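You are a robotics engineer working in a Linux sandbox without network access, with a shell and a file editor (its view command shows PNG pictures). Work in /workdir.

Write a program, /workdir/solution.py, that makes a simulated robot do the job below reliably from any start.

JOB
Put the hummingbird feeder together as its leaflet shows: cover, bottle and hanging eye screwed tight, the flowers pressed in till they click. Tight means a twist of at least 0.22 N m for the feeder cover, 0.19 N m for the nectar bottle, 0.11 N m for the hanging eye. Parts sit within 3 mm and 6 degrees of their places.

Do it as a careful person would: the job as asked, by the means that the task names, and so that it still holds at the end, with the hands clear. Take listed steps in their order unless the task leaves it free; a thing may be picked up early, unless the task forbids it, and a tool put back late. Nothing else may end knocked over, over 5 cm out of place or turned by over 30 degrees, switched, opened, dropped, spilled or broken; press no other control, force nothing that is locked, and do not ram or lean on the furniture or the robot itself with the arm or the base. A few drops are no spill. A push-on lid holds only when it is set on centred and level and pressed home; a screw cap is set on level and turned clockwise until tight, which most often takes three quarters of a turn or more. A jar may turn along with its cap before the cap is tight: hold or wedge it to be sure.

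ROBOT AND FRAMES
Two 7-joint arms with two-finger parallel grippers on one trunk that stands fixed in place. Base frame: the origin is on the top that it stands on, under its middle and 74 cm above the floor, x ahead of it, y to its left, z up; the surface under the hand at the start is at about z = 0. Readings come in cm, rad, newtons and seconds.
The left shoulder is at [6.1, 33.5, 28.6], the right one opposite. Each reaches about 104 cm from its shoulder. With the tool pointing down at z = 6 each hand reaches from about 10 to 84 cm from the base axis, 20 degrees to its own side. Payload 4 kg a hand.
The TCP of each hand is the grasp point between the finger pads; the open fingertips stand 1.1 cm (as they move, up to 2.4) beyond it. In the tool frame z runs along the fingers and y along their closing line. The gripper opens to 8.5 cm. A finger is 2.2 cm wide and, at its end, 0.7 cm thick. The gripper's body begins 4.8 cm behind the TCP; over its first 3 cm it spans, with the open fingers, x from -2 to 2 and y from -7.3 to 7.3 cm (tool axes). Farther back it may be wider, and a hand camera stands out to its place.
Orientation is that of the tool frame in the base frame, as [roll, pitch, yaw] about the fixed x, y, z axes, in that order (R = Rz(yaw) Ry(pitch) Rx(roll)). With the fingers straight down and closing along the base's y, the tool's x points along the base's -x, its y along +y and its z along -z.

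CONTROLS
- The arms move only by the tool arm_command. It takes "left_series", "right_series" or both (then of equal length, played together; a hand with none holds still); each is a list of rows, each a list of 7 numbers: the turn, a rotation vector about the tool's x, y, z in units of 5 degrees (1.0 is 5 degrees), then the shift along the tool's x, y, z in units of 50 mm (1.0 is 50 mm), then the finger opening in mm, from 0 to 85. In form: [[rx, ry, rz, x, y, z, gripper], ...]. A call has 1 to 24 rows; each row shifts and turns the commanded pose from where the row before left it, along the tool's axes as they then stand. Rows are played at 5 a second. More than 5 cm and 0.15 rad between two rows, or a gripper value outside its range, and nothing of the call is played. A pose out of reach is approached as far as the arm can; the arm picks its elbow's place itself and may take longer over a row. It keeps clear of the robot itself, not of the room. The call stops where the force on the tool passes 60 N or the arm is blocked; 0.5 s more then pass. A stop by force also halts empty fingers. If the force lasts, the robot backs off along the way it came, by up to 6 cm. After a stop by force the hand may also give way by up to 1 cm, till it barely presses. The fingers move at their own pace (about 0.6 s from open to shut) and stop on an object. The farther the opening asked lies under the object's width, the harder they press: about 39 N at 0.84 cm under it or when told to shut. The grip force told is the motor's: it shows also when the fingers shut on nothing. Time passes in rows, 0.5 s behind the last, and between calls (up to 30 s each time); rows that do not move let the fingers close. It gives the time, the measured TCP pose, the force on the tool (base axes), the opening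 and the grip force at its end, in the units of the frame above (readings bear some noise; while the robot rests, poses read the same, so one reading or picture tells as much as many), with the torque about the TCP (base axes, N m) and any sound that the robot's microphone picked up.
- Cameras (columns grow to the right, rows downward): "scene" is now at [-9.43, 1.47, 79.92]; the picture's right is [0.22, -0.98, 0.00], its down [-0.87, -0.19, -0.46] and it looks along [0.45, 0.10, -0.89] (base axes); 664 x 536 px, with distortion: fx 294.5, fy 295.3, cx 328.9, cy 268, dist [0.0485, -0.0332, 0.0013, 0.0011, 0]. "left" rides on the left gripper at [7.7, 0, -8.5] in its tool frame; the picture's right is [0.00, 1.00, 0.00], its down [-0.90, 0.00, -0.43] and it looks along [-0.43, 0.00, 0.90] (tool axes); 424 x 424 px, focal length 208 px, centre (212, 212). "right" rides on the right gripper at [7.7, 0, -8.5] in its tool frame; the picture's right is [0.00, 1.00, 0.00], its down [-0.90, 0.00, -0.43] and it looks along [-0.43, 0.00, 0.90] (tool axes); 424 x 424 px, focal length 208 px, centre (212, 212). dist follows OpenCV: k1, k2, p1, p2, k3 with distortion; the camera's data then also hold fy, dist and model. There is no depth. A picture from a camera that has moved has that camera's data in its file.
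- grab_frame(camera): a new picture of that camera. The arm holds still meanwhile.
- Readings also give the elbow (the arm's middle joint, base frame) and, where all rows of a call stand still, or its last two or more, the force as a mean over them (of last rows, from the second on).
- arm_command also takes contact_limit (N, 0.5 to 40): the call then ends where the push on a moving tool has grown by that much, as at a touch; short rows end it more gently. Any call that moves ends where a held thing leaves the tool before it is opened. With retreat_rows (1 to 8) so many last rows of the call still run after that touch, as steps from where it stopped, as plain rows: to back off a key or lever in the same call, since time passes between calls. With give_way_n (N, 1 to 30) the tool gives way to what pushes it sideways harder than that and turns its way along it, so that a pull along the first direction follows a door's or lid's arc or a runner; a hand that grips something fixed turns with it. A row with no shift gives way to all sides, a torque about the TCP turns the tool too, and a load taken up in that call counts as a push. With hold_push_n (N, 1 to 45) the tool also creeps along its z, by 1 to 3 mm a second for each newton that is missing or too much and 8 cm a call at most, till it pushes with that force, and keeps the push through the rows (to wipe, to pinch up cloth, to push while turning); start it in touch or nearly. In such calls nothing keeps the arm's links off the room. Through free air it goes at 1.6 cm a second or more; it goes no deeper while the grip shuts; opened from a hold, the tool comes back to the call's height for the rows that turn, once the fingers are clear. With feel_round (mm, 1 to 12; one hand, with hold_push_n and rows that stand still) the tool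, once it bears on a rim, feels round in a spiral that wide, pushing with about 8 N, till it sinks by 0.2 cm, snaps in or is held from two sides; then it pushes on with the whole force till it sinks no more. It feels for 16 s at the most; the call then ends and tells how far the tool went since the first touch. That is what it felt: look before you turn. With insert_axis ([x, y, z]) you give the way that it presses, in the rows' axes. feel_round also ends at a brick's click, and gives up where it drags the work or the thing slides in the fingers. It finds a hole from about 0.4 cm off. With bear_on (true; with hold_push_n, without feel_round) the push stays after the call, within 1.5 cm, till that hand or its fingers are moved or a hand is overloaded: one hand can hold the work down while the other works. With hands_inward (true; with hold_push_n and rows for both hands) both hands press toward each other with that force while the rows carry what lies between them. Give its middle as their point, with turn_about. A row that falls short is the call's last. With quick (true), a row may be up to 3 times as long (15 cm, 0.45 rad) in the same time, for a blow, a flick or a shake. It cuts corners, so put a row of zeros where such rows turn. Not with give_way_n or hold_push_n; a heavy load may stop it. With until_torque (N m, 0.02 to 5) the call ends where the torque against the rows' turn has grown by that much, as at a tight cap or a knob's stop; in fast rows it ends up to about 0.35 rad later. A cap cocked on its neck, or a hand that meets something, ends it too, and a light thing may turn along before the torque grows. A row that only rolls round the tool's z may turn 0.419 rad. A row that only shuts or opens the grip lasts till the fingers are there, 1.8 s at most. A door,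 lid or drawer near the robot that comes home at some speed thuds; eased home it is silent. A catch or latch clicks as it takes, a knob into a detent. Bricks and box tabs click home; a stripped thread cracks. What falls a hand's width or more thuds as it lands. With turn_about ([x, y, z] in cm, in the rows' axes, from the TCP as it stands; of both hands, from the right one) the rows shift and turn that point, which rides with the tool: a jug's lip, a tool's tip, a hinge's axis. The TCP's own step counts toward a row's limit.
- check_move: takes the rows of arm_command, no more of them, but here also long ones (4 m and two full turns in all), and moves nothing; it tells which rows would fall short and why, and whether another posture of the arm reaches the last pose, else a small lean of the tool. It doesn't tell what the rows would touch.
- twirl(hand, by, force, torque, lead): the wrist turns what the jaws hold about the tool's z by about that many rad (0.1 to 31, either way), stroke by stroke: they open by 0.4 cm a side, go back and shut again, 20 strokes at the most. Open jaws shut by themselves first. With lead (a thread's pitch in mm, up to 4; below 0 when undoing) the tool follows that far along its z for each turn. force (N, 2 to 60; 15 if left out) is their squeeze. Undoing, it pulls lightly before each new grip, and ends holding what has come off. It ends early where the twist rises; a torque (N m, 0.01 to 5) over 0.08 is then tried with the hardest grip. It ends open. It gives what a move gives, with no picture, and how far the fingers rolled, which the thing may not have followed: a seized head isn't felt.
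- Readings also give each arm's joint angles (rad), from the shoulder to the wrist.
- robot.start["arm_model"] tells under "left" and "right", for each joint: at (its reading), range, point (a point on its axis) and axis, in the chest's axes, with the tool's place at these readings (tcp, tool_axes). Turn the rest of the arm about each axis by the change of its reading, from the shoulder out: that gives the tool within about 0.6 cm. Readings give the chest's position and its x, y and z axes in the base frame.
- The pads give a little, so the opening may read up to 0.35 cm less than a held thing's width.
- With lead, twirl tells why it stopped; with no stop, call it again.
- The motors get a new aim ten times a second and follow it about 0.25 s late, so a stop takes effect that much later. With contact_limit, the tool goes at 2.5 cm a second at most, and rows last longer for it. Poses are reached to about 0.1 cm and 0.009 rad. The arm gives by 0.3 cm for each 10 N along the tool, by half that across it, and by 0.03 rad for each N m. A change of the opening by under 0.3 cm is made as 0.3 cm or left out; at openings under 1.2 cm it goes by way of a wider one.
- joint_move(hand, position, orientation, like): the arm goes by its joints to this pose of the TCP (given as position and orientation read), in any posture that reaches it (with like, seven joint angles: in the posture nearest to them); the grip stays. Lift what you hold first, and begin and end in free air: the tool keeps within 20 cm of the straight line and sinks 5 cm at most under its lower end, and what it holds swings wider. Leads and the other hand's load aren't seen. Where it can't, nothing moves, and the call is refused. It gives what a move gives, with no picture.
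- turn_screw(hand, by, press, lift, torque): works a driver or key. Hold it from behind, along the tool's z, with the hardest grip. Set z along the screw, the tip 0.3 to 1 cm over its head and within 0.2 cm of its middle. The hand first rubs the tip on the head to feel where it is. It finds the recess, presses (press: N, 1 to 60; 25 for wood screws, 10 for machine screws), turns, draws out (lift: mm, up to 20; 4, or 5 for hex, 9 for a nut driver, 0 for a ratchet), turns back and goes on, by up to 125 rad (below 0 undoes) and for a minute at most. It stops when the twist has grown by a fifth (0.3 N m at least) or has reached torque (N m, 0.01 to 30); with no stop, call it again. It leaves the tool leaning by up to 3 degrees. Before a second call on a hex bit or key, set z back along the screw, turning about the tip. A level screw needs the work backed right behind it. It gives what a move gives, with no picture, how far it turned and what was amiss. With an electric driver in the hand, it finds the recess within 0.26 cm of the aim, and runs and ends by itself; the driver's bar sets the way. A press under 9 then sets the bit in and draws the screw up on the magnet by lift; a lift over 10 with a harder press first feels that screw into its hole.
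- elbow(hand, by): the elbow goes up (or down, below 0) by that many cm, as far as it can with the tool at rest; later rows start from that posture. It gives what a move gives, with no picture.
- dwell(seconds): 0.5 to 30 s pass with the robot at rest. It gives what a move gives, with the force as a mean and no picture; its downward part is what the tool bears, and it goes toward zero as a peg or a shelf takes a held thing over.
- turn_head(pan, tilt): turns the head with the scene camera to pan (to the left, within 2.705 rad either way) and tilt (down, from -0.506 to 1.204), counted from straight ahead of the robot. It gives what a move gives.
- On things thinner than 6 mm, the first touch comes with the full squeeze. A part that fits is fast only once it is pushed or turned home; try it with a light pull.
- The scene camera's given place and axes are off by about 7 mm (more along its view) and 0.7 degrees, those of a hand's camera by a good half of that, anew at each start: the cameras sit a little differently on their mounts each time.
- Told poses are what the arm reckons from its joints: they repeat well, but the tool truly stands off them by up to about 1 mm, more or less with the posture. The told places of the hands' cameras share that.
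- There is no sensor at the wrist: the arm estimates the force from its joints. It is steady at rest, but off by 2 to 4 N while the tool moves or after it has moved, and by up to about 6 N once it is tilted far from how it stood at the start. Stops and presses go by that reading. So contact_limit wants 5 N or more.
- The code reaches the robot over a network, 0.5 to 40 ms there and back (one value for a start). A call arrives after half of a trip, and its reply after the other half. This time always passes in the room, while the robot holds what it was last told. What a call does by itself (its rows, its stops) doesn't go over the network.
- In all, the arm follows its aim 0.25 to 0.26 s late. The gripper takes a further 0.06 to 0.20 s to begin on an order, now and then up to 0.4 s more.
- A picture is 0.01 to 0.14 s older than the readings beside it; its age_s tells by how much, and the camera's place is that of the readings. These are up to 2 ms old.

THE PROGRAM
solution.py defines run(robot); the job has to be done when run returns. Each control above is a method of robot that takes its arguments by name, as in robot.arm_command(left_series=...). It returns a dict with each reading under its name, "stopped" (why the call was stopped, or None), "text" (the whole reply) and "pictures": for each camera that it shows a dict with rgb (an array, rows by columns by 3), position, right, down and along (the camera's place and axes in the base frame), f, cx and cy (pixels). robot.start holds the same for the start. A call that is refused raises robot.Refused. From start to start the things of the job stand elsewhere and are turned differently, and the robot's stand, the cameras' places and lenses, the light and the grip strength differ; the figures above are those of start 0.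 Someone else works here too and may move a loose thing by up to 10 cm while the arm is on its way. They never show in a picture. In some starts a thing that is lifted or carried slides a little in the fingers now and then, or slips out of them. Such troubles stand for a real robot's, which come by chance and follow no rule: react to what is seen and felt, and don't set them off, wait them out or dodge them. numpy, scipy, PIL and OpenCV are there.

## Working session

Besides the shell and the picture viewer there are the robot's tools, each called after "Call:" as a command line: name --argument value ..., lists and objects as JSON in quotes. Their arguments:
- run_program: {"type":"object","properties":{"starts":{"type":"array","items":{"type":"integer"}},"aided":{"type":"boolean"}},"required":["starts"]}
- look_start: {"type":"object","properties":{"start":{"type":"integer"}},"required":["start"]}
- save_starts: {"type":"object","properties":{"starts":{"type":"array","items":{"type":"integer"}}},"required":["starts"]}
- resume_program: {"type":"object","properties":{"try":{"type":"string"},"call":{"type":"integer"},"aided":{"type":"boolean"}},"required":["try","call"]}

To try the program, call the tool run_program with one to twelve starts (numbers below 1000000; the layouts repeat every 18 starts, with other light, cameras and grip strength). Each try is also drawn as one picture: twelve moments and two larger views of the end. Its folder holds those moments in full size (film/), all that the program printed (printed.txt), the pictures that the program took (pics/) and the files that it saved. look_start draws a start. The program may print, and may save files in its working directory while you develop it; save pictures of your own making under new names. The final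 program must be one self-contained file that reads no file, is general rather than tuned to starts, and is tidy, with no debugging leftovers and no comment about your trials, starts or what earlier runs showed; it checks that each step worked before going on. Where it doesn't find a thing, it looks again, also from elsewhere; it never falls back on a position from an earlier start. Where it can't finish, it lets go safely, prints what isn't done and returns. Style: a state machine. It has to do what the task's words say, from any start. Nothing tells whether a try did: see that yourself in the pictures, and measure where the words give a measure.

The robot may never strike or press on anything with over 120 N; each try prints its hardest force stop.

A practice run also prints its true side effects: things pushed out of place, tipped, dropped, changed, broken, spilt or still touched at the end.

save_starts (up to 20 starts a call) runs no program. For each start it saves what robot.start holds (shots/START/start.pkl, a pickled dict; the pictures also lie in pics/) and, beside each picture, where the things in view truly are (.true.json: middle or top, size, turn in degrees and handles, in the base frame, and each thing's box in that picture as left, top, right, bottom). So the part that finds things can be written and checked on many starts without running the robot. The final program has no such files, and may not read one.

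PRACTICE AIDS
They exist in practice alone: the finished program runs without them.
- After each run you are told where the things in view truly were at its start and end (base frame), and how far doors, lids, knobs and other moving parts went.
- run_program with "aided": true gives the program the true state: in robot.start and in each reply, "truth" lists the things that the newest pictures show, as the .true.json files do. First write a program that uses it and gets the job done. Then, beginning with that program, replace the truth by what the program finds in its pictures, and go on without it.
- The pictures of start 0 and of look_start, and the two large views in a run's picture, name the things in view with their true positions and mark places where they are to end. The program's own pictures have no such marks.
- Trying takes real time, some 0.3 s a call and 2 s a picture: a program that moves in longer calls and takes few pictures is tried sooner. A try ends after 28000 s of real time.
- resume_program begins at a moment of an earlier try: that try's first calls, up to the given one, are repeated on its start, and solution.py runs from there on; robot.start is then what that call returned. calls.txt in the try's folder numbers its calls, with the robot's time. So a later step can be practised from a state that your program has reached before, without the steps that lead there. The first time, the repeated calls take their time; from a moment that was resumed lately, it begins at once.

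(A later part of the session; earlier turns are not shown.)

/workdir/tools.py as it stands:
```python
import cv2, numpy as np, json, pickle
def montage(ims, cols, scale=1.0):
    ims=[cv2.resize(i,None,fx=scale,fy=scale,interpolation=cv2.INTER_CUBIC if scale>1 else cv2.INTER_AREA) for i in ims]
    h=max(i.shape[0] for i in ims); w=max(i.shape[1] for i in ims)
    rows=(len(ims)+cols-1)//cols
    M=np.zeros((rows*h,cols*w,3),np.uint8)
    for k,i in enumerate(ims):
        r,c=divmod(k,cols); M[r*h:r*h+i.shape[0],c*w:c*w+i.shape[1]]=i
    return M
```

```bash
cd /workdir && cat src/d_finding.py
```

```text
# ---------------------------------------------------------------- the parts

@dataclass
class Rest:
    """A way in which a part can lie: its lean, a point on its axis and that point's height over the support,
    the inner and outer radius of the patch of colour that it then shows, and the turns worth trying."""
    lean: float
    anchor: float
    height: float
    band: tuple
    turns: np.ndarray = (0.0,)

    def pose(self, spot, support, turn):
        R = rot(UP * turn) @ rot([self.lean, 0, 0])
        return Pose(vec(*spot[:2], support + self.height) - R[:, 2] * self.anchor, R)


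DOUBTFUL = 0.7
FIFTH_ROUND = np.arange(8) * TURN / 40
ALL_ROUND = np.arange(24) * TURN / 24
FINELY_ROUND = np.arange(360) * TURN / 360


@dataclass(eq=False)
class Grasp:
    """A way to hold a part: at `height` on its axis, with the tool tilted from that axis, rolled round it and
    spun round its own. The point held lies `depth` behind the fingertips, `aside` of the pads' middle and
    `outward` of the axis."""
    height: float
    width: float
    opening: float
    tilt: float
    depth: float
    aside: float = 0.0
    cost: float = 0.0
    rolls: np.ndarray = tuple(ALL_ROUND)
    outward: float = 0.0
    spin: float = 0.0
    margin: float = 0.1

    @property
    def release(self):
        return min(self.opening, self.width + 1.2)

    @property
    def cramped(self):
        """The same grasp for a narrow place: the fingers open less, and their tips may graze."""
        rolls = self.rolls if len(self.rolls) < len(ALL_ROUND) else FINELY_ROUND[::5]
        return replace(self, opening=min(self.opening, self.width + 0.8), rolls=rolls, margin=-0.2)

    def tool(self, roll):
        """The tool's pose in the part's frame."""
        R = tool_axes(roll, self.tilt) @ rot(UP * self.spin)
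        return Pose(UP * self.height + R @ [self.aside, self.outward, self.depth - finger_tip(self.width)], R)

    def nearest_roll(self, pose, tool):
        """The roll at which a part with this pose is gripped with the least turn of the tool."""
        rolls = self.rolls if len(self.rolls) < len(ALL_ROUND) else FINELY_ROUND
        return max(rolls, key=lambda roll: np.trace(pose.R @ self.tool(roll).R @ tool.R.T))


def both_ways(height, width, opening, *ways):
    """Grasps from rows of tilt, depth, aside and cost, with the camera on the high side or on the low side."""
    return [Grasp(height, width, opening, sign * tilt, depth, sign * aside, cost + 0.1 * (sign < 0))
            for tilt, depth, aside, cost in ways for sign in ((1, -1) if tilt else (1,))]


@dataclass(eq=False)
class Kind:
    """A kind of part. `profile` holds the top and the radius of each of its sections; a kind that `tips`
    may rest askew on an edge or turn between the fingers; `marks` are the colours that it is known by."""
    name: str
    shape: list
    colour: int
    profile: list
    rests: list
    grasps: list = ()
    least_score: float = 0.35
    tips: bool = True
    marks: tuple = range(HIDDEN)

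    @property
    def length(self):
        return self.profile[-1][0]

    @property
    def radius(self):
        return max(radius for _, radius in self.profile)

    @property
    def rims(self):
        """Points on the part's outside, in its own frame."""
        lows = [0] + [top for top, _ in self.profile]
        return np.vstack([heading(ALL_ROUND[::2]) * radius + UP * z for low, (top, radius) in zip(lows, self.profile)
                          for z in np.linspace(low, top, 2 + int((top - low) / 4))])


BASIN = Kind('nectar basin', BASIN_SHAPE, RED, [(0.6, 6.3), (3.4, 5.7)], [Rest(0, 2, 2, (0, 6.3))], tips=False)
RING = Kind('perch ring', RING_SHAPE, RED, [(1, 8.5)], [Rest(0, 0.7, 0.7, (5.7, 8.5), FIFTH_ROUND)],
            [Grasp(0.6, 0.72, 1.4, 0, 0.25, rolls=HOLE_ANGLES + TURN / 10 + side * np.pi / 2, outward=side * 8.15)
             for side in (1, -1)])
COVER = Kind('feeder cover', COVER_SHAPE, RED, [(1.4, 6.25), (3.4, 2.1)], [Rest(0, 1.2, 1.2, (0, 6.3), FIFTH_ROUND)],
             both_ways(2.6, 4.2, 6, (0, 0.85, 0, 0), (0.35, 0.6, 0.3, 2)))
FLOWER = Kind('flower', FLOWER_SHAPE, YELLOW, [(1.15, 0.35), (2.4, 1.25)],
              [Rest(0, 2.3, 2.3, (0, 0.6)), Rest(1.07, 0.6, 0.58, (0, 0.6), ALL_ROUND),
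               Rest(np.pi / 2, 0.6, 1.2, (0, 0.6), ALL_ROUND), Rest(np.pi, 0.5, 1.9, (0, 0.6))],
              both_ways(1.98, 2.45, 3.7, (0, 0.45, 0, 0), (0.3, 0.4, 0.6, 0.3), (0.55, 0.36, 0.68, 0.6),
                        (0.8, 0.33, 0.68, 1), (0.85, 0.35, -0.2, 1.5), (1.1, 0.45, 0, 1.5), (1.35, 0.6, 0, 2),
                        (1.57, 0.7, 0, 2), (1.95, 0.5, 0.2, 2.5), (2.35, 0.3, 0, 3))
              + both_ways(0.4, 0.68, 2, (2.35, 0.28, -0.35, 3.2)), 0.3, False)
BOTTLE = Kind('nectar bottle', BOTTLE_SHAPE, RED, [(2.2, 1.55), (13.25, 2.88), (16.7, 0.3)],
              [Rest(0, 13, 13, (0, 2.9)), Rest(np.pi / 2, 12.65, 2.85, (0, 1.2), ALL_ROUND)],
              both_ways(12.65, 5.75, 7.6, (0, 1.8, 0, 0))
              + [grasp for height, cost in ((8.2, 1), (6.6, 1.2), (10, 1.4)) for grasp in both_ways(
                  height, 5.65, 7.2, (1.1, 0.9, 0, cost), (1.33, 0.9, 0, cost + 0.1), (1.57, 0.9, 0, cost + 0.2))
                 + both_ways(height, 5.65, 7.2, (1.9, 0.9, 0, cost + 0.8))], 0.17)
MOAT = Kind('ant moat', MOAT_SHAPE, RED, [(2.2, 2.7)],
            [Rest(0, 1.6, 1.6, (0, 2.7)), Rest(1.48, 1.1, 2.6, (0, 2), ALL_ROUND), Rest(np.pi, 1.1, 1.1, (0, 2.7))],
            both_ways(1.5, 5.35, 6.8, (0, 0.9, 0, 0), (0.35, 0.8, 0.2, 0.4), (0.75, 0.7, 0.3, 1), (1.0, 0.7, 0.3, 1.5),
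                      (1.57, 0.9, 0, 2)) + both_ways(0.8, 5.1, 6.8, (2.35, 0.6, 0, 2.5)))
EYE = Kind('hanging eye', EYE_SHAPE, BRASS, [(1.9, 0.8), (4.8, 1.5)],
           [Rest(0, 2.4, 2.4, (0, 1.5), ALL_ROUND[:12]), Rest(1.76, 2.4, 0.7, (0, 2), ALL_ROUND)],
           [Grasp(3.3, 0.63, 4.2, tilt, 0.9 - abs(tilt), cost=abs(tilt), rolls=(0, np.pi)) for tilt in (0, 0.4, -0.4)]
           + both_ways(0.8, 1.58, 3.2, (1.57, 0.6, 0, 1), (1.4, 0.45, -0.1, 1.1), (1.76, 0.6, 0, 1.2),
                       (1.57, 0.4, 0, 1.5), (2.0, 0.35, 0, 2), (1.15, 0.3, -0.33, 2.2))
           + [Grasp(2.33, 4.62, 5.8, tilt, 0.68, aside, 3 + abs(aside) / 2, FINELY_ROUND[::5], spin=spin)
              for tilt, aside, spin in product((1.5, 1.76), (0, 0.4, -0.4, 0.8, -0.8), (1.57, -1.57))], 0.5)
SLEEVE_FLOOR = 0.2
HOLDER = Kind('holder', HOLDER_SHAPE, WHITE, [(1.5, 2.1)], [Rest(0, 1.5, 1.5, (1.6, 2.2))], (), 0.15, False)
SLEEVE = Kind('sleeve', SLEEVE_SHAPE, WHITE, [(1.3, 0.95)], [Rest(0, 1.3, 1.3, (0, 0.9))], (), 0.15, False)


@dataclass(eq=False)
class Part:
    kind: Kind
    pose: Pose
    score: float = 0.0

    @property
    def middle(self):
        return self.pose.place(UP * self.kind.length / 2)

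    @property
    def thing(self):
        return self.kind.shape, self.pose

    @property
    def blocks(self):
        """Upright cylinders that cover the part."""
        blocks, low, slope = [], 0, np.sin(self.pose.lean)
        for top, radius in self.kind.profile:
            steps = np.linspace(low, top, 2 + int((top - low) * slope / radius))
            blocks += [block(point, point[2] + radius * slope, radius=radius) for point in self.pose.place(np.outer(steps, UP))]
            low = top
        return blocks


# ---------------------------------------------------------------- finding things

def mosaic(views, colour, xs, ys, height, known=()):
    """How well the level plane at this height matches the colour, where no known thing hides it."""
    grid = np.stack([*np.meshgrid(xs, ys, indexing='ij'), np.full((len(xs), len(ys)), height)], -1)
    total, count = np.zeros((2, len(xs), len(ys)))
    for view in views:
        pixels = view.project(grid)
        hidden = cv2.dilate((view.paint(known)[0] > 0).astype(np.float32), np.ones((3, 3)))
        seen = view.inside(pixels) * (1 - sample(hidden, pixels))
        total, count = total + seen * sample(view.colours[colour], pixels), count + seen
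    return total / np.maximum(count, 1)


def spots(views, colour, band, height, area, known):
    """The places at which a round patch or a band of the colour stands out, the clearest first."""
    cell = 0.25
    xs, ys = (np.arange(low, high, cell) for low, high in zip(*area))
    steps = np.arange(-int((band[1] + 1.6) / cell), int((band[1] + 1.6) / cell) + 1) * cell
    radii = np.hypot(*np.meshgrid(steps, steps))
    patch = (radii >= band[0]) & (radii <= band[1])
    border = ((radii > band[1] + 0.5) & (radii < band[1] + 1.6)) | (radii < band[0] - 0.7)
    response = cv2.filter2D(mosaic(views, colour, xs, ys, height, known), -1,
                            patch / patch.sum() - border / border.sum(), borderType=cv2.BORDER_CONSTANT)
    peaks = np.argwhere((response >= cv2.dilate(response, np.ones((9, 9)))) & (response > 0.06))
    return [vec(xs[i], ys[j]) for i, j in sorted(peaks, key=lambda peak: -response[tuple(peak)])]


def clearest(views, part, count):
    """The views that show most of the part."""
    def worth(view):
        pixels = view.project(part.pose.place(part.kind.rims))
        columns, rows = np.clip(pixels, 0, view.size - 1).astype(int).T
        return np.mean(view.inside(pixels) & ~view.blind[rows, columns]) ** 2 / np.linalg.norm(view.pose.p - part.middle)
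    return [view for view in sorted(views, key=worth, reverse=True)[:count] if worth(view) > 0.003]


def likeness(thing, views, others=(), marks=range(HIDDEN), unseen=0.0):
    """How well the views show the thing's colours where they should be: 1 is perfect."""
    results = [view.contrast([thing, *others]) for view in views]
    means = [np.average([result[colour][0] for result in results if colour in result],
                        weights=[result[colour][1] for result in results if colour in result])
             for colour in marks if any(colour in result for result in results)]
    return (np.mean(means) + np.min(means)) / 2 if means else unseen


class Table:
    """The board, what is fixed on it, and the zones round it that the arms keep out of."""

    def __init__(self, views):
        xs, ys = np.arange(0, 75, 0.25), np.arange(-50, 75, 0.25)
        teal = mosaic(views, TEAL, xs, ys, BOARD_TOP)
        inner, outer = (cv2.boxFilter(teal, -1, tuple((8 * (BOARD_HALF[::-1] + rim) + 1).astype(int)), normalize=False,
                                      borderType=cv2.BORDER_CONSTANT) for rim in (0, 1))
        i, j = np.unravel_index((2 * inner - outer).argmax(), teal.shape)
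        self.board, share = fit(BOARD_SHAPE, Pose(vec(xs[i], ys[j], BOARD_TOP), np.eye(3)), [1, 1, *[1e-3] * 4], views)
        if share < 0.05:
            raise Setback('the board is not in sight')
        self.leaflet, _ = fit(LEAFLET_SHAPE, self.board.moved(vec(17.7, 0, -BOARD_TOP)), [0.1, 3, *[1e-3] * 4], views,
                              reaches=(30, 20, 10, 5, 3))
        self.holder = Part(HOLDER, self.board.moved(vec(11.5, -30, 0)))
        self.sleeves = [Part(SLEEVE, self.board.moved(vec(-7.05, 12.5 + 5 * k, 0))) for k in range(5)]
        x, y = self.board.p[:2]
        self.area = (0, y - 46), (x + 32, y + 46)
        self.surroundings = [block((x, y + 50), 11.5, (19, 13.3)), block((x + 8, y - 47.3), 3.6, (11.5, 9.2)),
                             block((x - 11.9, y - 44), 3.3, (4.6, 6.5)),
                             block((x + 62, y - 8), 17, (30, 41)), block((x + 62, y - 8), 42, (21, 41))]
        self.surroundings += [block(self.leaflet.p + [low / 2 + 10, 0, 0], top, (10, 21))
                              for low, top in pairwise((0, 1.5, 3, 4.5, 6, 8, 10, 12, 15, 18, 21, 24, 27))]
        self.blocks = self.surroundings + [block((x, y), BOARD_TOP, BOARD_HALF), block((x + 2.5, y - 31), 2.5, radius=0.3)]

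    def support(self, point, kind=None):
        """The height of what bears a part at this point."""
        if kind is FLOWER and any(flat_distance(point, sleeve.middle) < 0.5 for sleeve in self.sleeves):
            return BOARD_TOP + SLEEVE_FLOOR
        return BOARD_TOP if (np.abs(point[:2] - self.board.p[:2]) < BOARD_HALF).all() else TABLE_TOP

    def is_open(self, spot):
        return clearance(np.array([[*spot[:2], 1.0, 0.0]]), self.surroundings) > 0


def measure(part, views, table, others=(), reaches=(8, 5, 3, 2)):
    """Fits the part near its pose; it is taken to rest flat wherever the pictures agree with that."""
    kind = part.kind
    rest = min(kind.rests, key=lambda rest: abs(rest.lean - part.pose.lean))
    shape, to_anchor = shifted(kind.shape, -UP * rest.anchor), Pose(UP * rest.anchor, np.eye(3))
    start = part.pose @ to_anchor
    across = np.cross(UP, start.axis) if 0.5 < rest.lean < 2.5 else start.R[:, 0]
    flat = rest.pose(start.p, table.support(start.p, kind), bearing(across)) @ to_anchor
    firm_spread = [2, 2, 0.03, 0.005, 0.005, 0.5]
    loose, share = fit(shape, flat, [2, 2, 0.6, 0.2, 0.2, 0.5] if kind.tips else firm_spread, views, others,
                       start if kind.tips else flat, reaches=reaches)
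    flat = Pose(vec(*loose.p[:2], table.support(loose.p, kind) + rest.height), flat.R)
    firm, firm_share = fit(shape, flat, firm_spread, views, others, loose, reaches=(4, 3, 2))
    pose, share = (loose, share) if kind.tips and share > firm_share + 0.08 else (firm, firm_share)
    sunk = TABLE_TOP - min(pose.place(points)[:, 2].min() for _, points in shape)
    sight = views[-1].pose.p - pose.p
    pose = pose.moved(sight * max(sunk, 0) / max(sight[2], 5)) @ to_anchor.inverse()
    return Part(kind, pose, likeness((kind.shape, pose), views, others, kind.marks) * (0.5 + share / 2))


def search(kind, views, table, known, area, count=6):
    """The parts of this kind that the views show in the area, the clearest first."""
    found, scenery = [], [part.thing for part in known] + [(LEAFLET_SHAPE, table.leaflet)]
    for rest in kind.rests:
        height = rest.height + 0.6 + 0.5 * kind.radius * np.sin(rest.lean)
        for spot in list(filter(table.is_open, spots(views, kind.colour, rest.band, height, area, scenery)))[:count]:
            guesses = [Part(kind, rest.pose(spot, table.support(spot, kind), turn)) for turn in rest.turns]
            near = clearest(views, guesses[0], 3)
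            others = [part.thing for part in known if flat_distance(part.middle, spot) < 22]
            guesses.sort(key=lambda guess: -likeness(guess.thing, near[:2], others))
            found += [measure(guess, near, table, others) for guess in guesses[:2] if near]
    return distinct([part for part in found if part.score > DOUBTFUL * kind.least_score])


def distinct(finds):
    """The finds, the clearest first, without those that lie where a clearer one does."""
    finds = sorted(finds, key=lambda part: 0.03 * part.pose.lean - part.score)
    return [part for k, part in enumerate(finds)
            if all(flat_distance(part.middle, better.middle) > 1.5 * part.kind.radius for better in finds[:k])]


def around(point, reach):
    return point[:2] - reach, point[:2] + reach
```

```bash
cd /workdir && cat src/e_scene.py; cat lg.sh tr.sh ed.py vu.py
```

```text
# ---------------------------------------------------------------- the feeder and what lies about

@dataclass(frozen=True)
class Mouth:
    """How a part goes into its place: how much higher it stops if it misses, how much higher it may stop and
    still be in, and how far off to the side it may be."""
    entry: float = 0.0
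    proud: float = np.inf
    play: float = 0.0


@dataclass
class Joint:
    """Where a part sits on the feeder: the height of its foot over the basin's when it is set on and when it is
    home, the turns that take it home, and the share of its contour that pictures have to confirm there."""
    set_on: float
    home: float
    mouth: Mouth
    turns: float = 0.0
    least_share: float = 0.42


JOINTS = {RING: Joint(0.6, 0.6, Mouth(2.8, 0.2, 0.1)),
          COVER: Joint(2.9, 2.4, Mouth(0.5, 0.28, 0.14), 1.0, 0.62),
          FLOWER: Joint(2.6, 2.6, Mouth(1.2, 0.9, 0.3)),
          BOTTLE: Joint(4.55, 3.85, Mouth(1.25, 0.7, 0.14), 2.3),
          MOAT: Joint(17.1, 17.1, Mouth(3.45, 1.0, 0.13)),
          EYE: Joint(19.9, 19.3, Mouth(0.65, 0.36, 0.12), 6.0, 0.3)}
STACK = RING, COVER, BOTTLE, MOAT, EYE


@dataclass(eq=False)
class Seat:
    """A place to put a part: a point of its axis (`anchor`) goes to `offset` in the carrier's frame."""
    carrier: Part
    offset: np.ndarray
    mouth: Mouth = Mouth()
    lean: float = 0.0
    anchor: float = 0.0
    hole: int = None

    @property
    def azimuths(self):
        return ALL_ROUND + (0 if self.hole is None else bearing(self.carrier.pose.R @ self.offset))

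    def tool(self, held, azimuth):
        """The tool's pose that puts a part here which has the pose `held` in the tool's frame."""
        spin = rot(UP * np.pi / 2 * (abs(held.axis[1]) > 0.7))
        tilt = np.arctan2(spin[0] @ held.axis, -held.axis[2])
        R = tool_axes(azimuth, tilt - np.sign(tilt) * self.lean) @ spin
        if self.lean == 0:
            R = rot(np.cross(R @ held.axis, UP)) @ R
        return Pose(self.carrier.pose.place(self.offset) - R @ held.place(UP * self.anchor), R)


class Scene:
    """What is known of the things on the table. `mounted` tells for each kind of part on the feeder how many
    turns it has been given, `flowers` for each filled hole whether its flower is pressed home."""

    def __init__(self):
        self.table = None
        self.feeder = None
        self.mounted = {}
        self.tight = set()
        self.flowers = {}
        self.loose = []

    def blocks(self, without=None):
        if self.feeder is None:
            return [block((30, 0), 18, (40, 90))] + [block((58 + z / 2, 0), z + 7, (10, 90)) for z in (14, 21)]
        parts = [self.feeder, self.table.holder, *self.table.sleeves, *self.loose]
        parts += [self.on_feeder(FLOWER, hole) for hole in self.flowers]
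        return self.table.blocks + [b for part in parts if part is not without for b in part.blocks]

    def things(self, near, without=None):
        """What else may show in a picture of this place."""
        parts = [self.feeder, self.table.holder, *self.table.sleeves, *self.loose]
        return [part.thing for part in parts
                if part is not without and flat_distance(part.middle, near) < 9 + part.kind.radius + part.middle[2]]

    def height(self, kind):
        joint = JOINTS[kind]
        turns = joint.turns if kind in self.tight else self.mounted.get(kind, 0)
        return np.interp(turns, (0, joint.turns), (joint.set_on, joint.home))

    def seat(self, kind, hole=None):
        beside = 0 if hole is None else heading(HOLE_ANGLES[hole]) * HOLE_RING
        return Seat(self.feeder, UP * self.height(kind) + beside, JOINTS[kind].mouth, hole=hole)

    def on_feeder(self, kind, hole=None):
        return Part(kind, self.feeder.pose @ Pose(self.seat(kind, hole).offset, np.eye(3)))

    def feeder_kind(self, without=None):
        """The basin with what is on it so far."""
        shape, profile = list(BASIN_SHAPE), list(BASIN.profile)
        lid = sum((HOLE_SHAPES[hole] for hole in range(5) if hole not in self.flowers), LID_SHAPE)
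        bottle = [(HIDDEN, points) for _, points in GLASS_SHAPE] + CAP_SHAPE + STUD_SHAPE * (MOAT not in self.mounted)
        for kind, pieces in zip(STACK, (HOOPS_SHAPE, lid, bottle, MOAT_SHAPE, [(HIDDEN, EYE_SHAPE[0][1])])):
            if kind in self.mounted and kind is not without:
                shape += shifted(pieces, UP * self.height(kind))
                profile += [(self.height(kind) + top, radius) for top, radius in kind.profile]
        for hole in self.flowers if without is not FLOWER else ():
            shape += shifted(BLOSSOM_SHAPE, self.seat(FLOWER, hole).offset)
        turns = np.arange(40) * TURN / 40 if 0 < len(self.flowers) < 5 else FIFTH_ROUND
        rest = Rest(0, 2, 2, (0, max(radius for _, radius in profile)), turns if COVER in self.mounted else (0.0,))
        return Kind('feeder', shape, RED, sorted(profile), [rest], (), 0.25, False, (RED,))

    def mount(self, kind, turns=0.0):
        """Notes that the part is on the feeder and has been given so many turns, or with None that it is not."""
        self.mounted = {other: given for other, given in {**self.mounted, kind: turns}.items() if given is not None}
        self.feeder.kind = self.feeder_kind()

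    def plant(self, hole, pressed):
        """Notes that the hole holds a flower, or with None that it does not."""
        self.flowers = {other: state for other, state in {**self.flowers, hole: pressed}.items() if state is not None}
        self.feeder.kind = self.feeder_kind()

    def relocate(self, part, views):
        """Brings the pose of a part, the feeder or a fixture up to date; tells how far it is seen to have moved."""
        others, turns = self.things(part.middle, part), [0.0]
        views = [view for view in views if len(view.contour([part.thing, *others])[0]) > 15]
        if not views:
            return 0.0
        if part is self.feeder:
            turns = wrap(np.array(part.kind.rests[0].turns), TURN if 0 < len(self.flowers) < 5 else TURN / 5)
        turn = max(turns, key=lambda turn: likeness((part.kind.shape, part.pose.turned(UP * turn)), views, others)
                   - 0.02 * abs(turn))
        found = measure(Part(part.kind, part.pose.turned(UP * turn)), views, self.table, others)
        found.score = min(found.score, likeness(found.thing, views[-1:], others, part.kind.marks, unseen=1))
        if found.score < max(part.kind.least_score, 0.6 * part.score) and part.kind not in (HOLDER, SLEEVE):
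            known = [other for other in [self.feeder, *self.loose] if other is not part]
            for rival in search(part.kind, views[-1:], self.table, known, around(part.middle, 20), 3)[:1]:
                found = rival if rival.score > max(found.score + 0.1, part.kind.least_score) else found
        if found.score < DOUBTFUL * part.kind.least_score:
            raise Setback(f'the {part.kind.name} is not where it was')
        moved = np.linalg.norm(found.middle - part.middle) + 2 * np.linalg.norm(found.pose.axis - part.pose.axis)
        part.pose, part.score = found.pose, found.score
        return moved

    def find_mounted(self, kind, views):
        """The part as the views show it in its seat, or None if it isn't there."""
        guess, others = self.on_feeder(kind).pose, [(self.feeder_kind(kind).shape, self.feeder.pose)]
        shape = CAP_SHAPE if kind is BOTTLE else kind.shape
        guesses = [guess.turned(UP * turn) for turn in ((0.0,) if kind is COVER else kind.rests[0].turns)]
        guess = max(guesses, key=lambda pose: likeness((shape, pose), views, others))
        pose, share = fit(shape, guess, [0.06, 0.06, 0.2, 0.015, 0.015, 0.3], views, others)
        return Part(kind, pose, share) if share > JOINTS[kind].least_share else None

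    def read_feeder(self, views):
        """Corrects what is noted of the feeder: its top part may have fallen off, or the next one into its seat."""
        self.relocate(self.feeder, views)
        for kind in STACK[max(len(self.mounted) - 1, 0):len(self.mounted) + 1]:
            if kind not in self.tight:
                self.mount(kind, self.mounted.get(kind, 0.0) if self.find_mounted(kind, views) else None)
            if kind not in self.tight and (kind not in self.mounted or JOINTS[kind].turns):
                break
        others = [(self.feeder_kind(FLOWER).shape, self.feeder.pose)]
        for hole in [hole for hole in range(5) if COVER in self.tight and not self.flowers.get(hole)]:
            blossom = BLOSSOM_SHAPE, self.on_feeder(FLOWER, hole).pose
            seen = [view.contrast([blossom, *others]).get(YELLOW, (0, 0)) for view in views]
            shown = [contrast for contrast, pixels in seen if pixels > 20]
            if shown:
                self.plant(hole, False if max(shown) > 0.1 else None)

    def find_feeder(self, views):
        self.table = Table(views)
        feeders = search(self.feeder.kind, views, self.table, [], around(self.feeder.middle, 18), 3)
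        if not feeders:
            raise Setback('the feeder is not in sight')
        self.feeder.pose = min(feeders, key=lambda found: flat_distance(found.middle, self.feeder.middle)).pose

    def missing(self, kind):
        """How many parts of this kind are still to go on the feeder and have not been seen clearly."""
        wanted = 5 - len(self.flowers) if kind is FLOWER else int(kind not in self.mounted)
        return wanted - sum(part.kind is kind and part.score > kind.least_score for part in self.loose)

    def take_stock(self, views):
        """Looks for the missing parts; tells whether all have been seen clearly by now."""
        for kind in filter(self.missing, (*STACK, FLOWER)):
            doubtful = [part for part in self.loose if part.kind is kind and part.score <= kind.least_score]
            known, count = [part for part in self.loose if part not in doubtful], self.missing(kind)
            found = search(kind, views, self.table, [self.feeder, *known], self.table.area, 5 + 2 * count)
            self.loose = known + distinct(found + doubtful)[:count]
        return not any(map(self.missing, (*STACK, FLOWER)))

    def in_way_of_ring(self):
        return [part for part in self.loose if part.kind is not RING
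                and flat_distance(part.pose.place(part.kind.rims), self.feeder.middle).min() < RING.radius + 0.3]

    def stands(self, part):
        """Seats away from the feeder in which a part of this kind stands upright."""
        if part.kind is BOTTLE:
            return [Seat(self.table.holder, 0 * UP, Mouth(1.5, 0.8, 0.25))]
        if part.kind is FLOWER:
            return [Seat(sleeve, SLEEVE_FLOOR * UP, Mouth(1.1, 0.6, 0.12)) for sleeve in self.table.sleeves[1:] if all(
                flat_distance(other.middle, sleeve.middle) > (1 if other is part else other.kind.radius + 2.5)
                for other in [self.feeder, *self.loose])]
        return self.free_spots(part, part.kind.rests[0])

    def beds(self, part):
        """Seats in which a part of this kind lies on its side."""
        return [seat for rest in part.kind.rests if 0.5 < rest.lean < 2.5 for seat in self.free_spots(part, rest)]

    def free_spots(self, part, rest):
        """The two roomiest places on the board, for the part at this rest."""
        board, kind = self.table.board, part.kind
        grid = corners(np.arange(-8, 7, 2), np.arange(-26, 27, 2), (0,))
        blocks = [b for b in self.blocks(part) if b[5] > BOARD_TOP] + [block(self.feeder.middle, 9, radius=9)]
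        spheres = np.c_[board.place(grid) + [0, 0, 0.1], np.zeros(len(grid))][:, None]
        room = np.minimum(clearance(spheres + [0, 0, 99, 0], [(*b[:5], 200) for b in blocks]),
                          (BOARD_HALF - np.abs(grid[:, :2])).min(1)) - max(kind.radius, np.sin(rest.lean) * kind.length / 2)
        first = room.argmax()
        second = np.where(flat_distance(grid, grid[first]) > 12, room, -9).argmax()
        anchor = kind.length / 2 if rest.lean else 0
        height = rest.height + (anchor - rest.anchor) * np.cos(rest.lean) + 0.25
        return [Seat(Part(None, board), grid[k] + UP * height, lean=rest.lean, anchor=anchor)
                for k in (first, second) if room[k] > 0.5]


#!/bin/bash
# lg.sh RUN START from to [width]
awk -v a=${3:-0} -v b=${4:-99999} '{n=substr($1,2)+0; if((n>=a&&n<=b)||$1!~/^\[/)print}' runs/$1_start$2/log.txt | grep -v "every row is in reach" | tr -s ' ' | cut -c1-${5:-150}
#!/bin/bash
# tr.sh RUN START a b [width]
awk -v a=$3 -v b=$4 '$1>=a&&$1<=b' runs/$1_start$2/trace.txt | tr -s ' ' | cut -c1-${5:-200}
A,B,C,D,E,F,G=['src/'+x for x in 'a_head.py b_motion.py c_vision.py d_finding.py e_scene.py f_hands.py g_job.py'.split()]
def sub(f,a,b,n=1):
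    s=open(f).read(); assert s.count(a)>=1,(f,a); assert n==0 or s.count(a)==n,(f,a,s.count(a)); open(f,'w').write(s.replace(a,b))
def cut(f,a,b,new):
    s=open(f).read(); i=s.index(a); j=s.index(b,i) if b else len(s); open(f,'w').write(s[:i]+new+s[j:])
# offline tools for dev-build runs
import glob,pickle,time,sys,os
exec(''.join(open(f).read() for f in sorted(glob.glob('src/?_*.py'))))
from tools import montage
np.set_printoptions(precision=2,suppress=True,linewidth=200)
def rd(r): return 'runs/'+r if os.path.isdir('runs/'+r) else sorted(glob.glob('runs/%s*'%r))[-1]
def final_cam(r,side,cache={}):
    if (r,side) not in cache:
        m,c,_=pickle.load(open(sorted(glob.glob(rd(r)+'/state????.pkl'))[-1],'rb'))['arms'][side=='right']; cam=cache[r,side]=Camera(); cam.mount=Pose(*m); cam.cast=c; cam.calibrated=True
    return cache[r,side]
def lv(r,n,cams={}):
    d=pickle.load(open('%s/v%04d.pkl'%(rd(r),n),'rb')); d['rgb']=cv2.imdecode(d['png'],1)
    cam=final_cam(r,d['side'])
    v=View(d,cam,Pose(*d['tool']),d['gap']); v.truth=d['truth']; v.name=str(n); v.raw=d['rgb']; v.gap=d['gap']; v.side=d['side']; return v
def nums(r,a=0,b=99999): return [n for n in (int(f[-8:-4]) for f in sorted(glob.glob(rd(r)+'/v????.pkl'))) if a<=n<=b]
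def lvs(r,a,b): return [lv(r,n) for n in nums(r,a,b)]
KINDS={k.name:k for k in (RING,COVER,FLOWER,BOTTLE,MOAT,EYE)}
import textwrap
_s=open('src/d_finding.py').read(); SUR=textwrap.dedent(_s[_s.index('        self.surroundings = '):_s.index('    def support(')])
def scene_of(r,n=None):
    fs=sorted(glob.glob(rd(r)+'/state????.pkl')); f=[f for f in fs if n is None or int(f[-8:-4])<=n][-1]; d=pickle.load(open(f,'rb'))
    s=Scene(); t=s.table=Table.__new__(Table); t.__dict__.update(d['table']); t.board=Pose(*d['board']); t.leaflet=Pose(*d['leaflet'])
    t.holder=Part(HOLDER,t.board.moved(vec(11.5,-30,0))); t.sleeves=[Part(SLEEVE,t.board.moved(vec(-7.05,12.5+5*k,0))) for k in range(5)]
    x,y=t.board.p[:2]; t.area=(0,y-46),(x+32,y+46)
    exec(SUR,dict(globals(),self=t,x=x,y=y))
    s.mounted={KINDS[k]:h for k,h in d['mounted'].items()}; s.flowers=d['flowers']; s.tight={KINDS[k] for k in d.get('tight',[])}
    if 'tight' not in d: s.tight={k for k,h in s.mounted.items() if JOINTS[k].turns and h==JOINTS[k].home}; s.mounted={k:0 for k in s.mounted}; s.flowers={h:True for h in s.flowers}
    pass; s.feeder=Part(BASIN,Pose(*d['feeder'])); s.feeder.kind=s.feeder_kind()
    s.loose=[Part(KINDS[n],Pose(*p),sc) for n,p,sc in d['loose']]; return s
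def tr(v,name): return [t for t in v.truth or [] if name in t['name']]
def draw(v,things=(),centre=None,half=212,scale=1,others=(),reach=2):
    u,w=v.project(centre) if centre is not None else (212,212); u0,w0=u-half,w-half
    im=cv2.warpAffine(v.raw[:,:,::-1],np.array([[scale,0,-u0*scale],[0,scale,-w0*scale]],float),(int(2*half*scale),)*2,flags=cv2.INTER_CUBIC)
    im=(255*(im/255.)**.8).astype(np.uint8)
    for th in things:
        P,N,C=v.contour([th,*others])
        if not len(P): continue
        o,c=v.edges(P,N,C,reach)
        for a,oo,cc in zip((v.project(P)-[u0,w0])*scale,o,c):
            cv2.circle(im,(int(a[0]*8),int(a[1]*8)),5,(255,255,0) if cc>.5 and abs(oo)<1.1 else (255,0,255),-1,cv2.LINE_AA,3)
    im=im[::-1,::-1].copy(); cv2.putText(im,v.name,(4,14),0,.45,(255,255,255),1); return im
def save(ims,cols,name='tmp/a.png',scale=1.0): cv2.imwrite(name,montage(ims,cols,scale))
class FakeRobot:
    Refused=KeyError
    def __init__(s,n): s.start=pickle.load(open('shots/%d/start.pkl'%(n%18),'rb'))
def hands_of(s,n):
    h=Hands(FakeRobot(n),s); h.link.last=dict(h.link.last)
    for a in h.arms:
        h.link.last[a.side+'_joint angles']=a.parked_posture.tolist(); h.link.last[a.side+'_position']=a.parking.p.tolist(); h.link.last[a.side+'_orientation']=Rotation.from_matrix(a.parking.R).as_euler('xyz').tolist()
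    return h
def pose_at(r,n):
    import re
    l=[l for l in open(rd(r)+'/trace.txt') if l.startswith('%d '%n)][0]
    p,o=(vec(*re.search(' '+k+r'\[(.*?)\]',l).group(1).split()) for k in 'po'); return Pose(p,Rotation.from_euler('xyz',o).as_matrix())
```

```bash
cd /workdir && ./lg.sh 030 34 130 400 170
```

```text
[131 270s] push 14.33 rows 14 d [-0.01 -0.05 -0.23] F [-0.2 1.6 2. ] Tz 0.01 stopped in row 3 (right hand):
[134 275s] turned 0.99
[141 290s] seen feeder [26.42 8.44 2.57] lean 0 ERR [ 0.02 -0.06 -0.03] t0 moved 0.09 score 0.71
[141 290s] on feeder cover [26.41 8.46 5.02] lean 0 ERR [ 0.01 -0.04 0.02] t0 share 0.90
[141 290s] step: press the flowers in
[145 301s] plan right flower tilt 0.00 h 1.98 cost 0.44 tool z [-0. 0. -1.] to feeder
[145 301s] seen flower [12.22 11.28 1.2 ] lean 0 ERR [-0.08 -0.02 0. ] t0 moved 0.10 score 0.69
[147 302s] seen flower [12.24 11.3 1.21] lean 0 ERR [-0.06 0. 0.01] t0 moved 0.04 score 0.68
[156 311s] gap 2.35
[158 312s] held flower [12.15 11.27 6.19] lean 0 ERR [-0.05 -0.03 -0.01] t0 ch [ 0.07 -0. 0.01] 0.0d TRUE [ 0.02 -0.03 2.75]
[161 316s] held flower [33.34 9.69 10.41] lean 0 ERR [-0.06 -0.01 0.11] t0 ch [ 0.02 -0.01 0. ] 0.1d TRUE [ 0.02 -0.01 2.87]
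[161 316s] seen feeder [26.41 8.44 2.61] lean 0 ERR [ 0.01 -0.06 0.01] t0 moved 0.06 score 0.61
[163 317s] held flower [30.36 6.88 7.6 ] lean 1 ERR [-0.14 -0.02 0.1 ] t0 ch [ 0.02 -0.02 0. ] 0.3d TRUE [-0.03 -0.03 2.86]
[163 317s] seen feeder [26.41 8.43 2.59] lean 0 ERR [ 0.01 -0.07 -0.01] t0 moved 0.04 score 0.66
[171 326s] ! heard: snap
[171 326s] push 16 rows 10 d [-0.04 -0.01 -0.11] F [-4.1 -3.3 17.1] Tz 0.15 
[172 327s] pressed [0.26] at [-0.05 0.05 0.16] tool z [-0.01 -0. -1. ]
[174 330s] step: press the flowers in
[177 334s] plan right flower tilt 0.80 h 1.98 cost 2.21 tool z [-0.69 0.19 -0.7 ] to feeder
[177 334s] seen flower [13.42 33.04 1.2 ] lean 0 ERR [-0.08 0.04 0. ] t0 moved 0.07 score 0.71
[179 335s] seen flower [13.38 33.03 1.2 ] lean 0 ERR [-0.12 0.03 0. ] t0 moved 0.04 score 0.70
[190 344s] gap 2.45
[191 345s] ! right hand out of reach, approached as far as the arm can: row 1 (row 1: the arm would meet the robot's body; short by 1.1 cm and 0.0 rad)
[191 345s] setback: the right arm did not arrive: None
[191 345s] step: recover
[192 346s] ! right hand out of reach, approached as far as the arm can: row 1 (row 1: the arm would meet the robot's body; short by 1.5 cm and 0.0 rad)
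[193 346s] ! right hand out of reach, approached as far as the arm can: row 1 (row 1: the arm would meet the robot's body; short by 1.5 cm and 0.0 rad)
[198 352s] step: look the table over
[219 398s] seen feeder [26.46 8.51 2.6 ] lean 0 ERR [-0.04 0.01 0. ] t0 moved 0.10 score 0.71
[219 398s] on feeder bottle [26.39 8.53 13.81] lean 0 ERR [-16.01 32.53 4.51] t0 share 0.00
[219 398s] read ['perch ring', 'feeder cover'] {0: True}
[219 398s] stock bottle [ 42.37 -23.97 9.25] lean 0 ERR [-0.03 0.03 -0.05] t0 0.66
[219 398s] stock moat [ 33.9 -17.18 1.96] lean 0 ERR [-0. 0.02 -0.04] t0 0.91
[219 398s] stock eye [ 30.51 -24.12 1.58] lean 101 ERR [ 0.01 0.08 -0.02] t101 0.76
[219 398s] stock flower [16.43 25.69 2.09] lean 0 ERR [-0.07 -0.01 -0.01] t0 0.63
[219 398s] stock flower [15.1 3.97 2.09] lean 0 ERR [-0.1 -0.03 -0.01] t0 0.61
[219 398s] stock flower [13.37 33.01 1.2 ] lean 0 ERR [-0.13 0.01 0. ] t0 0.60
[219 398s] stock flower [17.5 39.74 2.1 ] lean 0 ERR [-0.1 0.04 0. ] t0 0.57
[219 398s] step: press the flowers in
[222 410s] plan left flower tilt -0.80 h 1.98 cost 2.26 tool z [-0.72 -0.02 -0.7 ] to feeder
[222 410s] seen flower [13.23 32.93 1.2 ] lean 0 ERR [-0.27 -0.07 0. ] t0 moved 0.16 score 0.29
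[224 411s] setback: the flower is not where it was
[224 411s] step: recover
[226 414s] step: look the table over
[251 474s] seen feeder [26.42 8.46 2.58] lean 0 ERR [-0.08 -0.04 -0.02] t0 moved 0.06 score 0.68
[251 474s] on feeder bottle [26.39 8.48 13.78] lean 0 ERR [-16.01 32.48 4.48] t0 share 0.01
[251 474s] read ['perch ring', 'feeder cover'] {0: True}
[251 474s] stock bottle [ 42.39 -24.03 9.24] lean 0 ERR [-0.01 -0.03 -0.06] t0 0.37
[251 474s] stock moat [ 33.92 -17.26 1.98] lean 0 ERR [ 0.02 -0.06 -0.02] t0 0.90
[251 474s] stock eye [ 30.54 -24.2 1.58] lean 101 ERR [ 0.04 0. -0.02] t101 0.77
[251 474s] stock flower [15.16 3.99 2.1 ] lean 0 ERR [-0.04 -0.01 -0. ] t0 0.63
[251 474s] stock flower [13.48 33.01 1.23] lean 0 ERR [-0.02 0.01 0.03] t0 0.62
[251 474s] stock flower [17.6 39.71 2.13] lean 0 ERR [-0. 0.01 0.03] t0 0.56
[251 474s] stock flower [16.54 25.67 2.12] lean 0 ERR [ 0.04 -0.03 0.02] t0 0.56
[251 474s] step: press the flowers in
[256 499s] plan right flower tilt 0.80 h 1.98 cost 2.08 tool z [-0.69 0.19 -0.7 ] to feeder
[256 499s] seen flower [13.37 33.06 1.2 ] lean 0 ERR [-0.13 0.06 0. ] t0 moved 0.12 score 0.71
[258 500s] seen flower [13.37 33.05 1.2 ] lean 0 ERR [-0.13 0.05 0. ] t0 moved 0.01 score 0.71
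[268 509s] gap 2.45
[269 510s] ! right hand out of reach, approached as far as the arm can: row 1 (row 1: the arm would meet the robot's body; short by 1.1 cm and 0.0 rad)
[269 510s] setback: the right arm did not arrive: None
[269 510s] step: recover
[270 510s] ! right hand out of reach, approached as far as the arm can: row 1 (row 1: the arm would meet the robot's body; short by 1.5 cm and 0.0 rad)
[271 511s] ! right hand out of reach, approached as far as the arm can: row 1 (row 1: the arm would meet the robot's body; short by 1.5 cm and 0.0 rad)
[276 517s] step: look the table over
[307 572s] seen feeder [26.45 8.49 2.6 ] lean 0 ERR [-0.05 -0.01 -0. ] t0 moved 0.05 score 0.68
[307 572s] on feeder bottle [26.43 8.58 13.8 ] lean 0 ERR [-15.97 32.58 4.5 ] t0 share 0.00
[307 572s] read ['perch ring', 'feeder cover'] {0: True}
[307 572s] stock bottle [ 42.4 -24. 9.25] lean 0 ERR [-0. -0. -0.05] t0 0.53
[307 572s] stock moat [ 33.9 -17.28 1.99] lean 0 ERR [-0. -0.08 -0.01] t0 0.85
[307 572s] stock eye [ 30.55 -24.17 1.59] lean 101 ERR [ 0.05 0.03 -0.01] t101 0.74
[307 572s] stock flower [13.4 32.99 1.21] lean 0 ERR [-0.1 -0.01 0.01] t0 0.56
[307 572s] stock flower [15.15 3.97 2.09] lean 0 ERR [-0.05 -0.03 -0.01] t0 0.56
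[307 572s] stock flower [17.56 39.71 2.12] lean 0 ERR [-0.04 0.01 0.02] t0 0.54
[307 572s] stock flower [16.46 25.71 2.1 ] lean 0 ERR [-0.04 0.01 0. ] t0 0.54
[307 572s] step: press the flowers in
[315 615s] plan right flower tilt 0.80 h 1.98 cost 2.05 tool z [-0.71 0.11 -0.7 ] to feeder
[315 615s] seen flower [13.37 33. 1.2 ] lean 0 ERR [-0.13 0. 0. ] t0 moved 0.04 score 0.69
[317 616s] seen flower [13.36 33.02 1.2 ] lean 0 ERR [-0.14 0.02 0. ] t0 moved 0.01 score 0.71
[322 623s] gap 2.35
[324 624s] held flower [13.31 32.94 6.31] lean 0 ERR [-0.09 -0.06 0.01] t0 ch [ 0.02 -0.05 0.02] 0.2d TRUE [-1.28 0.02 2.6 ]
[327 628s] held flower [35.25 7.32 12.03] lean 0 ERR [-0.05 0.02 0.03] t0 ch [-0. 0.03 -0. ] 0.2d TRUE [-1.27 -0.05 2.63]
[327 628s] seen feeder [26.41 8.45 2.6 ] lean 0 ERR [-0.09 -0.05 0. ] t0 moved 0.07 score 0.80
[329 630s] held flower [22.29 7.41 7.46] lean 0 ERR [-0.11 0.01 -0.04] t0 ch [-0.01 -0.01 -0.01] 0.2d TRUE [-1.27 -0.04 2.54]
[329 630s] seen feeder [26.4 8.45 2.59] lean 0 ERR [-0.1 -0.05 -0.01] t0 moved 0.01 score 0.81
[336 637s] ! heard: snap
[336 637s] pressed [0.06] at [-0. -0.01 0.06] tool z [-0.72 0.01 -0.69]
[338 640s] step: press the flowers in
[341 644s] plan right flower tilt 0.30 h 1.98 cost 0.69 tool z [-0.29 -0.05 -0.96] to feeder
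[341 644s] seen flower [15.13 3.97 2.1 ] lean 0 ERR [-0.07 -0.03 0. ] t0 moved 0.03 score 0.65
[343 645s] seen flower [15.13 3.98 2.1 ] lean 0 ERR [-0.07 -0.02 0. ] t0 moved 0.01 score 0.64
[349 651s] gap 2.45
[351 652s] held flower [15.16 3.92 6.2 ] lean 0 ERR [-0.04 0.02 0. ] t0 ch [-0.01 -0.04 -0. ] 0.1d TRUE [-0.87 -0.06 2.76]
[354 657s] held flower [37.08 12.06 12.23] lean 0 ERR [-0.02 0.06 0.03] t1 ch [-0.04 0.02 -0.02] 0.2d TRUE [-0.93 -0.07 2.76]
[354 657s] seen feeder [26.44 8.45 2.57] lean 0 ERR [-0.06 -0.05 -0.03] t0 moved 0.05 score 0.70
[356 659s] held flower [24.15 12.06 7.43] lean 0 ERR [-0.05 -0.04 0.03] t1 ch [-0.02 -0.01 -0.01] 0.1d TRUE [-0.92 0.03 2.76]
[356 659s] seen feeder [26.43 8.43 2.55] lean 0 ERR [-0.07 -0.07 -0.05] t0 moved 0.03 score 0.70
[363 666s] ! heard: snap
[363 666s] pressed [0.12] at [-0.03 -0.02 0.12] tool z [-0.27 0.14 -0.95]
[365 669s] step: press the flowers in
[368 673s] plan right flower tilt 0.30 h 1.98 cost 0.72 tool z [-0.3 0.01 -0.96] to feeder
[368 673s] seen flower [16.42 25.71 2.1 ] lean 0 ERR [-0.08 0.01 0. ] t0 moved 0.04 score 0.66
[370 675s] seen flower [16.44 25.7 2.11] lean 0 ERR [-0.06 -0. 0.01] t0 moved 0.02 score 0.67
[374 680s] gap 2.41
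[376 681s] held flower [16.41 25.82 6.08] lean 0 ERR [-0.09 0.02 -0.02] t0 ch [-0. -0.01 -0. ] 0.0d TRUE [-0.92 -0.03 2.72]
[378 694s] ! heard: thud
[378 694s] ! stopped stopped (right hand): the held thing left the tool; the commanded pose is now the measured one
[378 694s] setback: the right arm did not arrive
[382 705s] not done: press the flowers in, set the bottle in, screw the bottle tight, put the ant moat over the stud, set the hanging eye on, screw the hanging eye tight
[382 705s] cpu 113.01
```

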